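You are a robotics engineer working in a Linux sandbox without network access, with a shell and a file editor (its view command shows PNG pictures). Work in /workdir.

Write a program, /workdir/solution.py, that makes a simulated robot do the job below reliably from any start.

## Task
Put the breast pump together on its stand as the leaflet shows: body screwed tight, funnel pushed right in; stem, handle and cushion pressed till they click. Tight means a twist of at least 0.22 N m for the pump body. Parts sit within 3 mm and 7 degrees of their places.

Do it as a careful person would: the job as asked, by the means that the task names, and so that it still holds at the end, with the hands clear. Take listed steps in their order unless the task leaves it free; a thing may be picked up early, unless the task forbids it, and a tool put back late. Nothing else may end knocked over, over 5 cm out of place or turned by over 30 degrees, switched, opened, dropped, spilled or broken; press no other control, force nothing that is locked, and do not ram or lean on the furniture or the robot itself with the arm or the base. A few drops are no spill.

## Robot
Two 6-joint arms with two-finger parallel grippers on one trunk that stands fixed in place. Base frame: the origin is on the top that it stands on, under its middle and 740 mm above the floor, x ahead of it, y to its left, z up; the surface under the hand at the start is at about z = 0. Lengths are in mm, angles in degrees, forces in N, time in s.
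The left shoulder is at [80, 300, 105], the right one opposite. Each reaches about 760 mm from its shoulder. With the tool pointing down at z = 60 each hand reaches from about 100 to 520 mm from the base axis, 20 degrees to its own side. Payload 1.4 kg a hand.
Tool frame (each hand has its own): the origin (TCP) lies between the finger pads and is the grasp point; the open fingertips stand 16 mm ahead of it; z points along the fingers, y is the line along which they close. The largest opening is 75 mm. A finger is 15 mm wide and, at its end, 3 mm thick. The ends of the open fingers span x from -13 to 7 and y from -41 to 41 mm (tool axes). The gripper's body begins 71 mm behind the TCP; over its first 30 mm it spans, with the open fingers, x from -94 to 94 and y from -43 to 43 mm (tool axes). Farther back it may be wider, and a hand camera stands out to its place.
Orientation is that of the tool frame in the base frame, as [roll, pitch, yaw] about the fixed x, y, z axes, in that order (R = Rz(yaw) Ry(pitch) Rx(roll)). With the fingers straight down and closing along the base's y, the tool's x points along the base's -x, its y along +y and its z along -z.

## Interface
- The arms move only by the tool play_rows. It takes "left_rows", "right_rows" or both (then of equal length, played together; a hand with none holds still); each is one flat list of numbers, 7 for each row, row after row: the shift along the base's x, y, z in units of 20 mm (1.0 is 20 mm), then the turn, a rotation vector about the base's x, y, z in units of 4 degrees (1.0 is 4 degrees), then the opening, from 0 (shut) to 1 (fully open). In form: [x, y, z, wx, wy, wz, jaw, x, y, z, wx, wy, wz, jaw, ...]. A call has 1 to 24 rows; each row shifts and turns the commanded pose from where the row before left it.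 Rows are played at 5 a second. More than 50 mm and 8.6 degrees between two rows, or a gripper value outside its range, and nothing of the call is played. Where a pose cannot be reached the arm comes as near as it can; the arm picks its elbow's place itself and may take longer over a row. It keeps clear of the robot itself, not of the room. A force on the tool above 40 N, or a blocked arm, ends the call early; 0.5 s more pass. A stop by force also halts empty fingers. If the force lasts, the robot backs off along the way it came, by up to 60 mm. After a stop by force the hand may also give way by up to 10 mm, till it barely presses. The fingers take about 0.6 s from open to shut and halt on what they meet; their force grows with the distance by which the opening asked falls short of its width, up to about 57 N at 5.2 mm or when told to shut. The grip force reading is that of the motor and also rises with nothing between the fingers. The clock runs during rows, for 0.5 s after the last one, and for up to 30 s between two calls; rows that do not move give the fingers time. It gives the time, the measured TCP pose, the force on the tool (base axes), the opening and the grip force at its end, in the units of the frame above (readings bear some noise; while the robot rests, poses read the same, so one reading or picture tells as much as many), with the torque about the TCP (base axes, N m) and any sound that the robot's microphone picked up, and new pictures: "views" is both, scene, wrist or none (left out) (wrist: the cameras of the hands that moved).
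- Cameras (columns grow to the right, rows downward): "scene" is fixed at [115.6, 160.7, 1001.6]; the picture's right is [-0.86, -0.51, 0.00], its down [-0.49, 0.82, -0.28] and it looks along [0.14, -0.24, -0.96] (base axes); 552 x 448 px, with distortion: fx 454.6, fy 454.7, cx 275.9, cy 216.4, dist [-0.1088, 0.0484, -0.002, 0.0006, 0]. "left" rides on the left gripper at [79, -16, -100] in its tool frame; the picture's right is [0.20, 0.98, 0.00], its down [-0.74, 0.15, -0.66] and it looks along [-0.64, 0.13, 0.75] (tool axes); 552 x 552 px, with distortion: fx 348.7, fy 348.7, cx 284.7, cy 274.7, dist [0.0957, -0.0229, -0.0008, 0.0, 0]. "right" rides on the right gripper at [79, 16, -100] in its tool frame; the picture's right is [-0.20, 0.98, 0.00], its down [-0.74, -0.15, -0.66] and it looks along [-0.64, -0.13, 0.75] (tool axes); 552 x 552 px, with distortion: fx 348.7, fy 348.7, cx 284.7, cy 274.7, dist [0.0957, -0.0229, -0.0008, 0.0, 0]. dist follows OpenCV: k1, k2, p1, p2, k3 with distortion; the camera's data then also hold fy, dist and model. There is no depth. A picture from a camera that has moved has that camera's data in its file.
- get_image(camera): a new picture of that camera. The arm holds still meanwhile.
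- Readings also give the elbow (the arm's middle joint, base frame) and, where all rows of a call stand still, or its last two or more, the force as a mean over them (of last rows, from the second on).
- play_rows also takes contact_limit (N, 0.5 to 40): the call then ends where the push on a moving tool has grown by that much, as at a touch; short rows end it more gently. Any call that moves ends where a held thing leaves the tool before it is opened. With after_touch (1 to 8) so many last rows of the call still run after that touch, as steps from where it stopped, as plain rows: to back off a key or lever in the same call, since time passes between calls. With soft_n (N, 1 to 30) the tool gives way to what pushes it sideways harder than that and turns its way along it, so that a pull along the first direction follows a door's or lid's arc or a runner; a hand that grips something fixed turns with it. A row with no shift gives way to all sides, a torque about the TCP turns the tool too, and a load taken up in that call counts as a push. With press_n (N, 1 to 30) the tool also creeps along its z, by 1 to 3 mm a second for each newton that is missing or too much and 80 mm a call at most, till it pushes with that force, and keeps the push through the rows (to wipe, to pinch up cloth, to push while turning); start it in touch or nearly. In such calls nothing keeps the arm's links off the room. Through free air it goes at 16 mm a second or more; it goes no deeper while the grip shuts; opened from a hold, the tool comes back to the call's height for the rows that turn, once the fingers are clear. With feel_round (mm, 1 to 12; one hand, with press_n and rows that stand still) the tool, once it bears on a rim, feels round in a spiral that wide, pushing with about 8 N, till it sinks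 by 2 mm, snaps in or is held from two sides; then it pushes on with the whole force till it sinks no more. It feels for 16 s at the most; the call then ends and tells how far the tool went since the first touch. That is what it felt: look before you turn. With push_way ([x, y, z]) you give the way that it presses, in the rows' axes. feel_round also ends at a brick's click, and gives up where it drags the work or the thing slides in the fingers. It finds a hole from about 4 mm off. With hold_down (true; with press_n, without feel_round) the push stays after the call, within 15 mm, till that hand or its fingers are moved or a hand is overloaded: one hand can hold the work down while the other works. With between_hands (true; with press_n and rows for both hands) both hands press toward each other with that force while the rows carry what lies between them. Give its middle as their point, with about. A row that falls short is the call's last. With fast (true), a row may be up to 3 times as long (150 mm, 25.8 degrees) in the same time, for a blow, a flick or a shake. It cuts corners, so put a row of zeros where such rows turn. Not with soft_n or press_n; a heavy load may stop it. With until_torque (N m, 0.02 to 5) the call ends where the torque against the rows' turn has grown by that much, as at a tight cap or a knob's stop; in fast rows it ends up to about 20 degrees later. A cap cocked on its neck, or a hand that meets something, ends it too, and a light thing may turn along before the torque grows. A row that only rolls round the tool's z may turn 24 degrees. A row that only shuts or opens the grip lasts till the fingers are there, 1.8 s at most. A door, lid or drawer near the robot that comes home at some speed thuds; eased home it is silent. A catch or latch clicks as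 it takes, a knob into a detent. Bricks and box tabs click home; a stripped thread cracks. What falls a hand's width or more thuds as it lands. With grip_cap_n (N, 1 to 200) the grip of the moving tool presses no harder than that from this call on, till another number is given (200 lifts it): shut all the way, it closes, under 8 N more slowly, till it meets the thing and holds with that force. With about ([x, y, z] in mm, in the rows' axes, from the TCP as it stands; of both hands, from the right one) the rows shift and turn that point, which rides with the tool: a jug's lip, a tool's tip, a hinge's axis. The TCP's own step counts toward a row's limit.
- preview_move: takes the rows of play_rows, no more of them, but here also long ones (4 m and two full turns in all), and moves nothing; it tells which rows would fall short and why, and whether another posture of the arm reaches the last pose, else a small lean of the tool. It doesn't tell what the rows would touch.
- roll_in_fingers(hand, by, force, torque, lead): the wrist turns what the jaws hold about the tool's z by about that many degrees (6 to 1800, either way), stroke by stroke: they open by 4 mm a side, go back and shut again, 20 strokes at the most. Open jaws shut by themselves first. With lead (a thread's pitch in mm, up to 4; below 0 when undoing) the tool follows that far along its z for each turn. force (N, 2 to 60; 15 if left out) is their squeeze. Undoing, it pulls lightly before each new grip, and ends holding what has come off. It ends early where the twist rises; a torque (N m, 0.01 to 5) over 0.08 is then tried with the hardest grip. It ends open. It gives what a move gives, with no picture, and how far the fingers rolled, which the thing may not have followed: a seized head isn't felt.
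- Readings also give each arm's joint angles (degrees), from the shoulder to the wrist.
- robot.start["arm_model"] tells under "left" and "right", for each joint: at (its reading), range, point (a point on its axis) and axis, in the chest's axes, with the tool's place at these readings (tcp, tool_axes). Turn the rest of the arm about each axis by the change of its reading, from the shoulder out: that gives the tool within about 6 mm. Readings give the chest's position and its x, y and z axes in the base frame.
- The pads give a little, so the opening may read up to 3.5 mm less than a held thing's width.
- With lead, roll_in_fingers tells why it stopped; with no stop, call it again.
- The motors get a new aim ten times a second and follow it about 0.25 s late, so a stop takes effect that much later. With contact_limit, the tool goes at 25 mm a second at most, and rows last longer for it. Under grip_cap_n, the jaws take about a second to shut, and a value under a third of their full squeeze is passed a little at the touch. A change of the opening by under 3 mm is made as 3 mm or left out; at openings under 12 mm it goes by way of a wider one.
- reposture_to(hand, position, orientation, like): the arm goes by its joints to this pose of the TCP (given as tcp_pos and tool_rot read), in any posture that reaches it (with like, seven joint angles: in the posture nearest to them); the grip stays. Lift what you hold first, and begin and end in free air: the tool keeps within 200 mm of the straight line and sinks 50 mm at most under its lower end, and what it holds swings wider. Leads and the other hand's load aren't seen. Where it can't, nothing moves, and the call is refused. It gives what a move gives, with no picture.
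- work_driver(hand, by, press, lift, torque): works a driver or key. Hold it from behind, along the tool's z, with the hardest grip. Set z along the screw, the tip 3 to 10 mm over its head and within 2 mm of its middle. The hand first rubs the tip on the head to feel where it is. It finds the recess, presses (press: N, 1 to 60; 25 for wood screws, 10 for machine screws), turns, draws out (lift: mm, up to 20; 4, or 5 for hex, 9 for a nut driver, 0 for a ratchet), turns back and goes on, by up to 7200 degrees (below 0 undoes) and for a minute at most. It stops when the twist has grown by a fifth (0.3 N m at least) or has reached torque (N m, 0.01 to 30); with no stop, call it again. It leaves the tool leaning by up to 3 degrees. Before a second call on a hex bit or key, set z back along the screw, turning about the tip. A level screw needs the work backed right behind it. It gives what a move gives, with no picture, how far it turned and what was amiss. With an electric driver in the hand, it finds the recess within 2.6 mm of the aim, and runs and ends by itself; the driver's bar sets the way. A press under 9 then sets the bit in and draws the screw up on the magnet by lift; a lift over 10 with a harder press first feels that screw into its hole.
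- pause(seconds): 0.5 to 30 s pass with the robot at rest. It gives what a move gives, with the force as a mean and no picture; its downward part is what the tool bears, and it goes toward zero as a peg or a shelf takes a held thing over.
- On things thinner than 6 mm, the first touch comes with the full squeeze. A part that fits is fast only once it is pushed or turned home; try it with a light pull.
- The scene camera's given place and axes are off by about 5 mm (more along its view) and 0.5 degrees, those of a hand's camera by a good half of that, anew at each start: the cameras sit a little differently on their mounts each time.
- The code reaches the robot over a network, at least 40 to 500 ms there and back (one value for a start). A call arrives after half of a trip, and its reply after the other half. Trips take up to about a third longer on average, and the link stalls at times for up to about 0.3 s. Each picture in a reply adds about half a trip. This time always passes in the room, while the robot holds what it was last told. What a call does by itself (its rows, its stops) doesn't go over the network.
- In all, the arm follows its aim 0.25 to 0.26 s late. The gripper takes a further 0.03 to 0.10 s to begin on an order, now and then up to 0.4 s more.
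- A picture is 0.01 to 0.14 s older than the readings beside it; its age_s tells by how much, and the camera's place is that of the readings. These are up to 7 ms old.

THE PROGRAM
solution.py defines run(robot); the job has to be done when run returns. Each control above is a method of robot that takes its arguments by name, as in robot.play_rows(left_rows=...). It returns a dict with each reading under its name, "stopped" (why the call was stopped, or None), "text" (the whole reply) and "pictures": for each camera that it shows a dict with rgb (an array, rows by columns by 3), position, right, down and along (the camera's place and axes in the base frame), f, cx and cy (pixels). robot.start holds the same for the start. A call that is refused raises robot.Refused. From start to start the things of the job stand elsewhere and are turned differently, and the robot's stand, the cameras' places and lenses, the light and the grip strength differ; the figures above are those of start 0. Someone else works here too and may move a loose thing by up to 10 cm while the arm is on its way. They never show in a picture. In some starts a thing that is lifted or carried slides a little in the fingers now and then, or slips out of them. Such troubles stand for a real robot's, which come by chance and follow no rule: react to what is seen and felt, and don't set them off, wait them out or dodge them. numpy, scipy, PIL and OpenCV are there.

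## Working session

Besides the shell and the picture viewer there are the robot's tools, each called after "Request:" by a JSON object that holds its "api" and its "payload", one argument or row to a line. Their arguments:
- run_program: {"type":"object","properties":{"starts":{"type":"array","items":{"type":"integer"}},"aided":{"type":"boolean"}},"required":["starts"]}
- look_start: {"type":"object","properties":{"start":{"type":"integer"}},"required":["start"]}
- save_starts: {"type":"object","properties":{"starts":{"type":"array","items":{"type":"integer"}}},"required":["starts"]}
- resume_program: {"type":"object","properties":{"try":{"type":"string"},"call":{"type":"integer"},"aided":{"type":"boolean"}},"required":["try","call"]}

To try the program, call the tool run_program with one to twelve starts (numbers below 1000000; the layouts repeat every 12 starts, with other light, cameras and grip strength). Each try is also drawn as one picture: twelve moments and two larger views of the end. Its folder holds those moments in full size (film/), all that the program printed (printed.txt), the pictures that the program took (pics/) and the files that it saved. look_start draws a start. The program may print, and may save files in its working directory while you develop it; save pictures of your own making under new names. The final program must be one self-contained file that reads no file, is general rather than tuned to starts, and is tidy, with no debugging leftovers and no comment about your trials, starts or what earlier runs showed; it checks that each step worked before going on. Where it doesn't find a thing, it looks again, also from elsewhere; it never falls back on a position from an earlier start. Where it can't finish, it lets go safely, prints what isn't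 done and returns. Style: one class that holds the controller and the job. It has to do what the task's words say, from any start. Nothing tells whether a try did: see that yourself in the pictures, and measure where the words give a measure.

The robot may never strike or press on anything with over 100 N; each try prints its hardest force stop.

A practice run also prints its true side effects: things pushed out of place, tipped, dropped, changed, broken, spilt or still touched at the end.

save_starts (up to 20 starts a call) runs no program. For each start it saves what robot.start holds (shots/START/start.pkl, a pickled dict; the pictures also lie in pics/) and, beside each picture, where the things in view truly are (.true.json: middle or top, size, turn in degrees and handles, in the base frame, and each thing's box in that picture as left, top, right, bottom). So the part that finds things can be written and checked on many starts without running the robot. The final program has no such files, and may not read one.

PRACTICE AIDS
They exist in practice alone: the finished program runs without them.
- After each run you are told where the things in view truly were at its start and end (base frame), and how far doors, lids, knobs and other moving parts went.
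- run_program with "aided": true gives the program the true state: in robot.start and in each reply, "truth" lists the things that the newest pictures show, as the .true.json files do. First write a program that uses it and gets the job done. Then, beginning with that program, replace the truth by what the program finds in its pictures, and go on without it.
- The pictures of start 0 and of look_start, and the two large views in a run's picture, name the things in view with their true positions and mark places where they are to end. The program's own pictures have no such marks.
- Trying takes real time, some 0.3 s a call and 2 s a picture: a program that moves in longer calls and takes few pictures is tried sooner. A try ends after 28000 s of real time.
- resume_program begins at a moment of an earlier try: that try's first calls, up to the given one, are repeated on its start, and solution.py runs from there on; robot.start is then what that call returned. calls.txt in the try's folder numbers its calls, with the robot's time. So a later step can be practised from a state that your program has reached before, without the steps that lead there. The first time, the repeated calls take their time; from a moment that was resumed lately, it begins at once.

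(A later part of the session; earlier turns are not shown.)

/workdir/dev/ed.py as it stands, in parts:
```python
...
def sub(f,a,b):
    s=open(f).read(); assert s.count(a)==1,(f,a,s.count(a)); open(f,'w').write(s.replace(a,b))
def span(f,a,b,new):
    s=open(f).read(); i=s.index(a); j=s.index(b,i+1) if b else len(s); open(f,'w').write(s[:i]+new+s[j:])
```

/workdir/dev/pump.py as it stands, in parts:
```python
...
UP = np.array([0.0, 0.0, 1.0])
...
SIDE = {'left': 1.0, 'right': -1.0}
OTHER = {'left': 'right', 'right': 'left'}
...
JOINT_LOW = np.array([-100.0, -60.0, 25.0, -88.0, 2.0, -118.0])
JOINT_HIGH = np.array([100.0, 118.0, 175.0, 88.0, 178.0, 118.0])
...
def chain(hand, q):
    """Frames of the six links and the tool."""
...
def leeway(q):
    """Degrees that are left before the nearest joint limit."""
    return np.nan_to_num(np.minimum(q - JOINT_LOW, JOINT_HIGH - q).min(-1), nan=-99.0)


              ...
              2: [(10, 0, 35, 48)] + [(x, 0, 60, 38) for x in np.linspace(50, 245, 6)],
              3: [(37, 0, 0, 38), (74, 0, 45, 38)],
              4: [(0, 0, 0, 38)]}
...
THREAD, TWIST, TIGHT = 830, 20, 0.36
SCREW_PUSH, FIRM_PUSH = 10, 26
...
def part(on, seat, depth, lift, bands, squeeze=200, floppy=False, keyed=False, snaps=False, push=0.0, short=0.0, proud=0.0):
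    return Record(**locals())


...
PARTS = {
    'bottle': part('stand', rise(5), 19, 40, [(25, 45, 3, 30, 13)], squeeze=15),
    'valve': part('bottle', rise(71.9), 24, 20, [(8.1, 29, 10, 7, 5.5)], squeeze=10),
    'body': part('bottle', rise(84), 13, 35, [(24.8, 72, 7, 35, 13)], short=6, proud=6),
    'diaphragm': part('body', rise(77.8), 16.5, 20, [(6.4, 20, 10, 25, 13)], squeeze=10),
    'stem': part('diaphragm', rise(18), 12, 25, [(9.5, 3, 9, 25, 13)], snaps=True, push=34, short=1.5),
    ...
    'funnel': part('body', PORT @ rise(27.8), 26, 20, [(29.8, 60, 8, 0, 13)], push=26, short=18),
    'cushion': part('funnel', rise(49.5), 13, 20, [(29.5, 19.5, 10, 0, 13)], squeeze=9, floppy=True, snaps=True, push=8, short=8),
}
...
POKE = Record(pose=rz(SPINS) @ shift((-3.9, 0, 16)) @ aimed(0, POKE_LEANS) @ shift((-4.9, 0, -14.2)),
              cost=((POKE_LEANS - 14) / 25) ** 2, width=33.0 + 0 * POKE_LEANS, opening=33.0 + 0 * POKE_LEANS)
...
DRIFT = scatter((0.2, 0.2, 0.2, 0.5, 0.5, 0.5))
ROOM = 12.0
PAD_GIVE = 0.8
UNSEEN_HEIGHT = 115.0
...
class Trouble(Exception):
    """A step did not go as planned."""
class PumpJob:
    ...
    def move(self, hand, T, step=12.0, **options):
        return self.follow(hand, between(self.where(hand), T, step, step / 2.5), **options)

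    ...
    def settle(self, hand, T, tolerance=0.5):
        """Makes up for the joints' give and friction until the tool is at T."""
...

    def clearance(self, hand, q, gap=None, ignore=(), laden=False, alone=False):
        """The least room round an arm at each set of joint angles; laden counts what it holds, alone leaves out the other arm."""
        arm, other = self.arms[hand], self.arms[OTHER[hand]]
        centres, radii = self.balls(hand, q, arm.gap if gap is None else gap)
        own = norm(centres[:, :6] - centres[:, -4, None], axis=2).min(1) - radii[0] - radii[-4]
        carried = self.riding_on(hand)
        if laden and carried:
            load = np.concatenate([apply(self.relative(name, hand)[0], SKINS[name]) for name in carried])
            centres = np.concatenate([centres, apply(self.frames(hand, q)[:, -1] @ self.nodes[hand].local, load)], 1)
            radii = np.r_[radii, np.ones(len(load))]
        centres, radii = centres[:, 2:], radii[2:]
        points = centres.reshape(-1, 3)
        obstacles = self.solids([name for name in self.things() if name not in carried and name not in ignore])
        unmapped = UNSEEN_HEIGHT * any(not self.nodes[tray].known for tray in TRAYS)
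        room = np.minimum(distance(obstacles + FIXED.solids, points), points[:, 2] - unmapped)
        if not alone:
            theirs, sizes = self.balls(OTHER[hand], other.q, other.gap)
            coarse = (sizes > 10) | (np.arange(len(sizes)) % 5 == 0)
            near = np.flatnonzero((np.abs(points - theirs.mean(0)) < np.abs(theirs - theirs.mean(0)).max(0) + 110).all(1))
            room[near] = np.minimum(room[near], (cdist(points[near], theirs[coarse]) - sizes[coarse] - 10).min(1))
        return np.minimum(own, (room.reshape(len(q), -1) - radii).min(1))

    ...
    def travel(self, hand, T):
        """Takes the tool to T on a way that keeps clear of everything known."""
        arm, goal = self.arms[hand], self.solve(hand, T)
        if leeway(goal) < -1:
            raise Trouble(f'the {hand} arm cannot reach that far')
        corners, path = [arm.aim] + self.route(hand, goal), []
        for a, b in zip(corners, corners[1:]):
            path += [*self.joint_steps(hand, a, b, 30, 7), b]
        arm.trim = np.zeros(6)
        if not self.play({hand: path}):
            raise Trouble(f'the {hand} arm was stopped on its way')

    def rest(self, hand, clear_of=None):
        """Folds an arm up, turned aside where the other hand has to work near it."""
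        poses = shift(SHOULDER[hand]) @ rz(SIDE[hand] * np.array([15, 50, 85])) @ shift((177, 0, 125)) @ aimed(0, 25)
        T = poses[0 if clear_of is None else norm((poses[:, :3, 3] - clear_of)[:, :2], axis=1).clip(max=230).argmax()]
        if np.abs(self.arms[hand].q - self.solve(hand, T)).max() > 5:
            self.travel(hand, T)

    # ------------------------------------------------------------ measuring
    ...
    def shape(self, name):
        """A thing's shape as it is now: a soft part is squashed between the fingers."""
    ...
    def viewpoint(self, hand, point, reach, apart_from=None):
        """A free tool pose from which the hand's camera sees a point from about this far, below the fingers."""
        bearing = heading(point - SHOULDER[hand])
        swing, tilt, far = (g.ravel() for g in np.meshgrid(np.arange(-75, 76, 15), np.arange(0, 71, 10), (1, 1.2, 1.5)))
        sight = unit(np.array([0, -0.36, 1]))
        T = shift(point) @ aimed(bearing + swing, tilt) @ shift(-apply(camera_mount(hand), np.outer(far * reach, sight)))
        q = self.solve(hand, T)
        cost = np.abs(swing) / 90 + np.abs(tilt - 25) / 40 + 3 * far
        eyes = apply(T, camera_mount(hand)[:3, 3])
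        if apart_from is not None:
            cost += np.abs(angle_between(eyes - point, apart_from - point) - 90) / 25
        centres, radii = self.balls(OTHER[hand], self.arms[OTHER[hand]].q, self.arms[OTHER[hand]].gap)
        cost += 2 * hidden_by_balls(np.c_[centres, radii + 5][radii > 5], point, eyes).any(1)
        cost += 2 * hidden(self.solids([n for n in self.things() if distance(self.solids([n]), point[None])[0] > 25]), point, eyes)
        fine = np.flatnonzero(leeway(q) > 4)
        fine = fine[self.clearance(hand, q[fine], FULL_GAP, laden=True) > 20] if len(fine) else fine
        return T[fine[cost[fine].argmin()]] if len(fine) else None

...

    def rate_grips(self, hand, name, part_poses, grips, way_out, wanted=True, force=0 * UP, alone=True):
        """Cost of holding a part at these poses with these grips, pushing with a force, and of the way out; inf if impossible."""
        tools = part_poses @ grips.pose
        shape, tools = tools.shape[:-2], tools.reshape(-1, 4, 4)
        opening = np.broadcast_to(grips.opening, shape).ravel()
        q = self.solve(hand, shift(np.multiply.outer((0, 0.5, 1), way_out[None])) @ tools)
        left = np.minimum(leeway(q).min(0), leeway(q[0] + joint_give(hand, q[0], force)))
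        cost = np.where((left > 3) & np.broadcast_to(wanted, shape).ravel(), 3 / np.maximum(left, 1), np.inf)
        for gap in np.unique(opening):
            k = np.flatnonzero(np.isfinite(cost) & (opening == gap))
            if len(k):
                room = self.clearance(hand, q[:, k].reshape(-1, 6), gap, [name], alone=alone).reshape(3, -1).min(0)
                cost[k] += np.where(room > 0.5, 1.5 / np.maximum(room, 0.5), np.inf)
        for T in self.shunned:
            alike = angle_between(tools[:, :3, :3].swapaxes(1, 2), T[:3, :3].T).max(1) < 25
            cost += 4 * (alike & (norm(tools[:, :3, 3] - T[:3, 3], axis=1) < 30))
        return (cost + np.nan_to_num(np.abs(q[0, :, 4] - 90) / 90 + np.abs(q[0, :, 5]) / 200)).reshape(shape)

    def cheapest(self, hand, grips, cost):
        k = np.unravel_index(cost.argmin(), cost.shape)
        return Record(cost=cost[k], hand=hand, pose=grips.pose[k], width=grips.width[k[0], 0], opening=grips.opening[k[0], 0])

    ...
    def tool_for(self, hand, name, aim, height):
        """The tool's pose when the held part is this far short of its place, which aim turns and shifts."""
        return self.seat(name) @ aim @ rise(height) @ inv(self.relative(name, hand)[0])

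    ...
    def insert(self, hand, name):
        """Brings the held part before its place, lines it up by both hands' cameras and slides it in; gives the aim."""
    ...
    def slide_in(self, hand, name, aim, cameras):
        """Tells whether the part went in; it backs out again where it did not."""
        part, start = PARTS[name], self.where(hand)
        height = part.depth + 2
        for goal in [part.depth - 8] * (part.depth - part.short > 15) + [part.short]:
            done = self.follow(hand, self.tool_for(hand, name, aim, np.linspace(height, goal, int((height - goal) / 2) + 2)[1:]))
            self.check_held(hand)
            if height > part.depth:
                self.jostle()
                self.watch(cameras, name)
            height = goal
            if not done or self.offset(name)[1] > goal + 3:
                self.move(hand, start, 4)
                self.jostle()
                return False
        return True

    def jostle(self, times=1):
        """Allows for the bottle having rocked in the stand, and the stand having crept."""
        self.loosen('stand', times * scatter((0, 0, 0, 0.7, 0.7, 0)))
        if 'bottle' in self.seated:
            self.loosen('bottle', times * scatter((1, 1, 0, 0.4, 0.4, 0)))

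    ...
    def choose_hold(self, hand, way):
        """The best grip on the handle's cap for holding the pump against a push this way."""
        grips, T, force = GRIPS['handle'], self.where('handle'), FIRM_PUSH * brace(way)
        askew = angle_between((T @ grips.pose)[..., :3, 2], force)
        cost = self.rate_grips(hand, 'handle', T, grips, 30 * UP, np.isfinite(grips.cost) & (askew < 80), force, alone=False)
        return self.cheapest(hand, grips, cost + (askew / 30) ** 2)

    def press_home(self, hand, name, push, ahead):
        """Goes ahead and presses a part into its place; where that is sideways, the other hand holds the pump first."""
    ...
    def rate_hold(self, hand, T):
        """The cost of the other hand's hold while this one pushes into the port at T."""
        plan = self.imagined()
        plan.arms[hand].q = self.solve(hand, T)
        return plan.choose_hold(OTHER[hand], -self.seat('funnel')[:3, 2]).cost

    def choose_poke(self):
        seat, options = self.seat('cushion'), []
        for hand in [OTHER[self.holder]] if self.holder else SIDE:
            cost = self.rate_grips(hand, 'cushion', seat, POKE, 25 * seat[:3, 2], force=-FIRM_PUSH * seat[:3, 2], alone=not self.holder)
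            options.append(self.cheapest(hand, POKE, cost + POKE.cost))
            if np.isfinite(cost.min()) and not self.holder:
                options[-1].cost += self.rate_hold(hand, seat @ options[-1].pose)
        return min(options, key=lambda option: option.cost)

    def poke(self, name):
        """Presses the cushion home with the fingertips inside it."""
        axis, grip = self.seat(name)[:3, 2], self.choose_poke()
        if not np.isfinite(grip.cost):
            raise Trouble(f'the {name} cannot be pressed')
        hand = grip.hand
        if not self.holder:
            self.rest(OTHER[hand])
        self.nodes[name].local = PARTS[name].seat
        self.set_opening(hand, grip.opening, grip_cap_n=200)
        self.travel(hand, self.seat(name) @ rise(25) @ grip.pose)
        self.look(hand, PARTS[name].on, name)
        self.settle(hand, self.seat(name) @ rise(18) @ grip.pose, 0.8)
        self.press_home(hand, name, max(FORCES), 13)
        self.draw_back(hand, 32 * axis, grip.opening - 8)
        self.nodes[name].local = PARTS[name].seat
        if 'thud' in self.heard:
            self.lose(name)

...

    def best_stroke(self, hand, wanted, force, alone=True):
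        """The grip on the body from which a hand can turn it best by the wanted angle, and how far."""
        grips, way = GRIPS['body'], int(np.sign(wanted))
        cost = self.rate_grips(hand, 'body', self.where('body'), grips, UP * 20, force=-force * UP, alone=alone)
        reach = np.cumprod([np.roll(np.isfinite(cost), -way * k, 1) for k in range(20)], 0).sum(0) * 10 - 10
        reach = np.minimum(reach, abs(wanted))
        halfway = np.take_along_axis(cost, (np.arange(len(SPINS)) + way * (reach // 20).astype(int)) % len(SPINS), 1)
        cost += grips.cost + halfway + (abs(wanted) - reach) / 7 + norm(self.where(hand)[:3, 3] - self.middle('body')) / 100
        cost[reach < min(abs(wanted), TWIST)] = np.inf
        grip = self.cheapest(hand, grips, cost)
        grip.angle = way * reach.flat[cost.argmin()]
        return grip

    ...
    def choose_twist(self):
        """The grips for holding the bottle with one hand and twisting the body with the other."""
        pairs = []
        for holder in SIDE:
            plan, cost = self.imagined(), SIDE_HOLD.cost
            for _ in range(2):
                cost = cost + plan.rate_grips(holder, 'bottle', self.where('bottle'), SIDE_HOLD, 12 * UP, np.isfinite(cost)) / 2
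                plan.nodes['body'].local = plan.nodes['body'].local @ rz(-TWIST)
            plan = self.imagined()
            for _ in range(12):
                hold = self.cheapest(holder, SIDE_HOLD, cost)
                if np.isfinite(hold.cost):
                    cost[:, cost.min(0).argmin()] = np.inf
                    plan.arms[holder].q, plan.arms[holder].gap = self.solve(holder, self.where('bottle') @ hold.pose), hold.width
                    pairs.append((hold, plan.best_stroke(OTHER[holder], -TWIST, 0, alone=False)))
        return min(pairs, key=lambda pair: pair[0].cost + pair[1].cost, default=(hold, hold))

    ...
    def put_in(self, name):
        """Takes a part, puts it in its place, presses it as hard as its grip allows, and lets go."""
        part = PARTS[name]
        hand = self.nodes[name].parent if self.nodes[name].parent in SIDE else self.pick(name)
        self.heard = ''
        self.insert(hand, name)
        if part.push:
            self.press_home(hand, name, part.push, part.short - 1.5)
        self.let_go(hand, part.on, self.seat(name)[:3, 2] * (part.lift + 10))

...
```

View /workdir/pics/m.png

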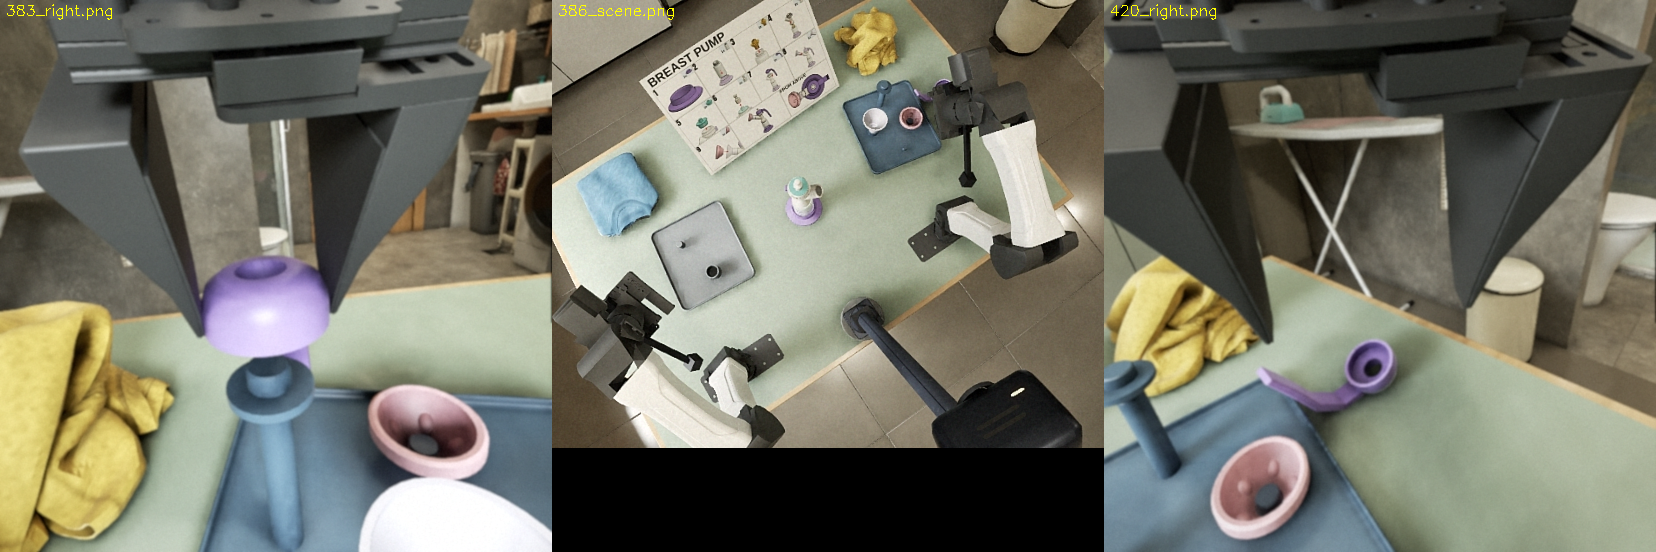

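```bash
cd /workdir; cat dev/ed.py; python3 - <<'X'
import sys; sys.path.insert(0,'dev')
from ed import *
a='/workdir/src/a_geometry.py'
sub(a,'''    """Degrees that are left before the nearest joint limit."""
    return np.nan_to_num(np.minimum(q - JOINT_LOW, JOINT_HIGH - q).min(-1), nan=-99.0)
''','''    """Degrees that are left before the nearest joint limit, or before the wrist comes over the shoulder."""
    pitch = np.radians(np.cumsum(q[..., 1:4], -1))
    wrist_ahead = 20 + np.sin(pitch) @ (264, 245, 74) - 60 * np.cos(pitch[..., 1])
    return np.nan_to_num(np.minimum(np.minimum(q - JOINT_LOW, JOINT_HIGH - q).min(-1), wrist_ahead / 4 - 8), nan=-99.0)
''')
sub(a,"3: [(37, 0, 0, 38), (74, 0, 45, 38)],","3: [(37, 0, 0, 38), (74, 0, 45, 50)],")
sub(e,'''    def clearance(self, hand, q, gap=None, ignore=(), laden=False, alone=False):
        """The least room round an arm at each set of joint angles; laden counts what it holds, alone leaves out the other arm."""
''','''    def clearance(self, hand, q, gap=None, ignore=(), laden=False, berth=BERTH):
        """The least room round an arm at each set of joint angles.

        Laden counts what it holds. The other arm is given this berth, or is left out with None.
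        """
''')
sub(e,"        if not alone:\n","        if berth is not None:\n")
sub(e,"- sizes[coarse] - 10).min(1))","- sizes[coarse] - berth).min(1))")
sub(e,"ROOM = 12.0\n","ROOM, BERTH = 12.0, 10.0\n")
sub(e,'''            raise Trouble(f'the {hand} arm was stopped on its way')
''','''            raise Trouble(f'the {hand} arm was stopped on its way')
        self.renew_aim(hand)

    def renew_aim(self, hand):
        """Takes up the measured pose where a free arm is far from its aim, as the robot may cut a move short unannounced."""
        arm = self.arms[hand]
        if norm((chain(hand, arm.aim) - chain(hand, arm.q))[-1, :3, 3]) > 6:
            arm.aim, arm.trim = arm.q, np.zeros(6)
''')
sub(g,"FULL_GAP, laden=True) > 20]","FULL_GAP, laden=True, berth=30) > 20]")
sub(g,"force=0 * UP, alone=True):","force=0 * UP, berth=None):")
sub(g,"gap, [name], alone=alone)","gap, [name], berth=berth)")
sub(g,"force, alone=False)","force, BERTH)")
sub(g,"def best_stroke(self, hand, wanted, force, alone=True):","def best_stroke(self, hand, wanted, force, berth=None):")
sub(g,"force=-force * UP, alone=alone)","force=-force * UP, berth=berth)")
sub(g,"-TWIST, 0, alone=False)","-TWIST, 0, BERTH)")
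sub(g,'''                self.move(hand, start, 4)
                self.jostle()
''','''                self.move(hand, start, 4)
                self.renew_aim(hand)
                self.jostle()
''')
span(g,"    def choose_poke(self):","        self.nodes[name].local = PARTS[name].seat\n        self.set_opening",'''    def choose_poke(self):
        seat, options = self.seat('cushion'), []
        for hand in SIDE:
            cost = self.rate_grips(hand, 'cushion', seat, POKE, 25 * seat[:3, 2], force=-FIRM_PUSH * seat[:3, 2])
            options.append(self.cheapest(hand, POKE, cost + POKE.cost))
            if np.isfinite(cost.min()):
                options[-1].cost += self.rate_hold(hand, seat @ options[-1].pose)
        return min(options, key=lambda option: option.cost)

    def poke(self, name):
        """Presses the cushion home with the fingertips inside it; it does not click while a grip squashes it."""
        axis, grip = self.seat(name)[:3, 2], self.choose_poke()
        if not np.isfinite(grip.cost):
            raise Trouble(f'the {name} cannot be pressed')
        hand = grip.hand
        self.rest(OTHER[hand])
''')
sub(g,'''        self.insert(hand, name)
        if part.push:
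            self.press_home(hand, name, part.push, part.short - 1.5)
''','''        aim = self.insert(hand, name)
        if part.push:
            self.press_home(hand, name, part.push, part.short - 1.5)
        elif part.floppy:
            # The pump is left free, so that it can give way while the part springs back to its shape.
            self.move(hand, self.tool_for(hand, name, aim, 0), 2)
            self.settle(hand, self.tool_for(hand, name, aim, -2.5))
''')
sub(c,"floppy=True, snaps=True, push=8, short=8)","floppy=True, snaps=True, short=6)")
X
sh dev/build.sh; grep -n "alone" dev/pump.py dev/*.py | head; sed -n '/def choose_poke/,/# -----.*screwing/p' src/g_job.py | tail -24; time python3 dev/fake.py 0 1 2 3 4 5 6 7 8 9 10 11 2>&1 | tail -30 | cut -c1-200
```

```text
c,d,e,f,g=['/workdir/src/'+x for x in('c_things.py','d_pictures.py','e_core.py','f_search.py','g_job.py')]
def sub(f,a,b):
    s=open(f).read(); assert s.count(a)==1,(f,a,s.count(a)); open(f,'w').write(s.replace(a,b))
def span(f,a,b,new):
    s=open(f).read(); i=s.index(a); j=s.index(b,i+1) if b else len(s); open(f,'w').write(s[:i]+new+s[j:])
            options.append(self.cheapest(hand, POKE, cost + POKE.cost))
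            if np.isfinite(cost.min()):
                options[-1].cost += self.rate_hold(hand, seat @ options[-1].pose)
        return min(options, key=lambda option: option.cost)

    def poke(self, name):
        """Presses the cushion home with the fingertips inside it; it does not click while a grip squashes it."""
        axis, grip = self.seat(name)[:3, 2], self.choose_poke()
        if not np.isfinite(grip.cost):
            raise Trouble(f'the {name} cannot be pressed')
        hand = grip.hand
        self.rest(OTHER[hand])
        self.nodes[name].local = PARTS[name].seat
        self.set_opening(hand, grip.opening, grip_cap_n=200)
        self.travel(hand, self.seat(name) @ rise(25) @ grip.pose)
        self.look(hand, PARTS[name].on, name)
        self.settle(hand, self.seat(name) @ rise(18) @ grip.pose, 0.8)
        self.press_home(hand, name, max(FORCES), 13)
        self.draw_back(hand, 32 * axis, grip.opening - 8)
        self.nodes[name].local = PARTS[name].seat
        if 'thud' in self.heard:
            self.lose(name)

    # ------------------------------------------------------------ screwing
Stopped, since the bottle is not where it was. Not done: body tight, port turned to the hands, diaphragm in place, stem in place, handle in place, funnel in place, cushion in place, pump upright
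7 calls 240 pics 42 rows 1190 cpu 46 ['mount body']
trouble: the bottle is not where it was
trouble: the bottle is not where it was
trouble: the bottle is not where it was
trouble: the bottle is not where it was
trouble: the bottle is not where it was
Stopped, since the bottle is not where it was. Not done: body tight, port turned to the hands, diaphragm in place, stem in place, handle in place, funnel in place, cushion in place, pump upright
8 calls 346 pics 52 rows 1689 cpu 26 ['mount body']
trouble: the bottle is not where it was
trouble: the bottle is not where it was
trouble: the bottle is not where it was
trouble: the bottle is not where it was
trouble: the bottle is not where it was
Stopped, since the bottle is not where it was. Not done: body tight, port turned to the hands, diaphragm in place, stem in place, handle in place, funnel in place, cushion in place, pump upright
9 calls 347 pics 52 rows 1667 cpu 25 ['mount body']
trouble: the bottle is not where it was
trouble: the body does not get tight
trouble: the body does not get tight
trouble: the body does not get tight
trouble: the body does not get tight
Stopped, since the body does not get tight. Not done: body tight, port turned to the hands, diaphragm in place, stem in place, handle in place, funnel in place, cushion in place, pump upright
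10 calls 1084 pics 196 rows 5691 cpu 31 ['mount body']
trouble: the bottle is not where it was
trouble: the body does not get tight
trouble: the body does not get tight
trouble: the body does not get tight
trouble: the body does not get tight
Stopped, since the body does not get tight. Not done: body tight, port turned to the hands, diaphragm in place, stem in place, handle in place, funnel in place, cushion in place, pump upright
11 calls 1085 pics 196 rows 5720 cpu 32 ['mount body']
real	4m40.397s
user	5m33.418s
sys	0m19.536s
```

```bash
cd /workdir; ls; wc src/*.py dev/pump.py; cat dev/fake.py; cat dev/build.sh; cat dev/full.py
```

```text
dev
pics
runs
shots
solution.py
src
start0
   235   1256   8565 src/a_geometry.py
   153   1004   7295 src/b_shapes.py
   143   1270   9121 src/c_things.py
   206   1420  10840 src/d_pictures.py
   432   2621  22508 src/e_core.py
   174   1130   9806 src/f_search.py
   628   3504  32859 src/g_job.py
  1971  12205 100994 dev/pump.py
  3942  24410 201988 total
import sys,json,os; sys.path.insert(0,'/workdir/dev')
from job import *
class Fake:
    class Refused(Exception): pass
    def __init__(s,n):
        s.start=pickle.load(open(f'/workdir/shots/{n}/start.pkl','rb')); s.L={k:v for k,v in s.start.items()}; s.rows=0
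        th={}
        for c in('left','right','scene'):
            for t in json.load(open(f'/workdir/shots/{n}/pics/000_{c}.true.json'))['things']: th[t['name']]=t
        s.start['truth']=s.L['truth']=list(th.values()); s.L.update(text='',stopped=None)
        s.T={h:shift(s.start[h+'_tcp_pos']) for h in SIDE}
        for h in SIDE: s.T[h][:3,:3]=Rotation.from_euler('xyz',s.start[h+'_tool_rot'],degrees=True).as_matrix()
    def get_image(s,camera): return s.L
    def play_rows(s,**a):
        for h in SIDE:
            if h+'_rows' in a:
                for r in np.reshape(a[h+'_rows'],(-1,7)):
                    assert norm(r[:3])<2.5 and norm(r[3:6])<2.15
                    s.T[h][:3,3]+=20*r[:3]; s.T[h][:3,:3]=Rotation.from_rotvec(4*r[3:6],degrees=True).as_matrix()@s.T[h][:3,:3]; s.rows+=1
                s.L[h+'_finger_gap']=max(r[6]*75,s.job.width.get(h,0))
                s.L[h+'_tcp_pos']=s.T[h][:3,3].copy(); s.L[h+'_tool_rot']=Rotation.from_matrix(s.T[h][:3,:3]).as_euler('xyz',degrees=True)
        return dict(s.L)
class Kin(Job):
    width={}; total=0
    def say(s,*a):
        if a[0] in('GRASP','TURN','TWIST','TROUBLE') or 'Traceback' in str(a[0]): print(*a,file=s.out)
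    def ck(s,*a): pass
    def calibrate_mount(s,*a): pass
    def look(s,c,*names): s.n+=1; s.pics=getattr(s,'pics',0)+1; return [True]*len(names)
    def grasp(s,name,grip,h): s.width[grip.hand]=grip.width; super().grasp(name,grip,h)
    def set_opening(s,h,o,**k):
        if o>0: s.width[h]=0
        super().set_opening(h,o,**k)
    def bearing(s,h,T,way,f): return s.solve(h,T)
    def press(s,h,T,way,forces): s.heard='snap'*(max(forces)>8); s.n+=len(forces)
    def tighten(s):
        n=s.n; super().tighten(); return s.n>n
    def is_home(s,name):
        s.nodes[name].local=PARTS[name].seat@rise(6*(name=='body'))@rz(heading((inv(PARTS[name].seat)@s.nodes[name].local)[:3,0])); return True
    def examine(s,h,name): s.go_to_see(h,s.middle(name),200)
    def show(s): pass
    def glance(s):
        if not s.nodes['stand'].known: s.seed()
if __name__=='__main__':
    os.makedirs('/tmp/fake',exist_ok=True); os.chdir('/tmp/fake')
    for n in sys.argv[1:]:
        r=Fake(n); s=r.job=Kin(r); s.out=open(f'/tmp/fake/{n}.txt','w',buffering=1); t=time.process_time()
        try: s.run()
        except (Exception,KeyboardInterrupt) as e: s.say(traceback.format_exc())
        print(n,'calls',s.n,'pics',s.pics,'rows',r.rows,'cpu',round(time.process_time()-t),getattr(s,'done',[])[-1:])
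cd /workdir/src && cat [a-z]_*.py > /workdir/dev/pump.py
import sys; sys.path.insert(0,'/workdir/dev')
from job import *
def run(robot): go(robot)
```

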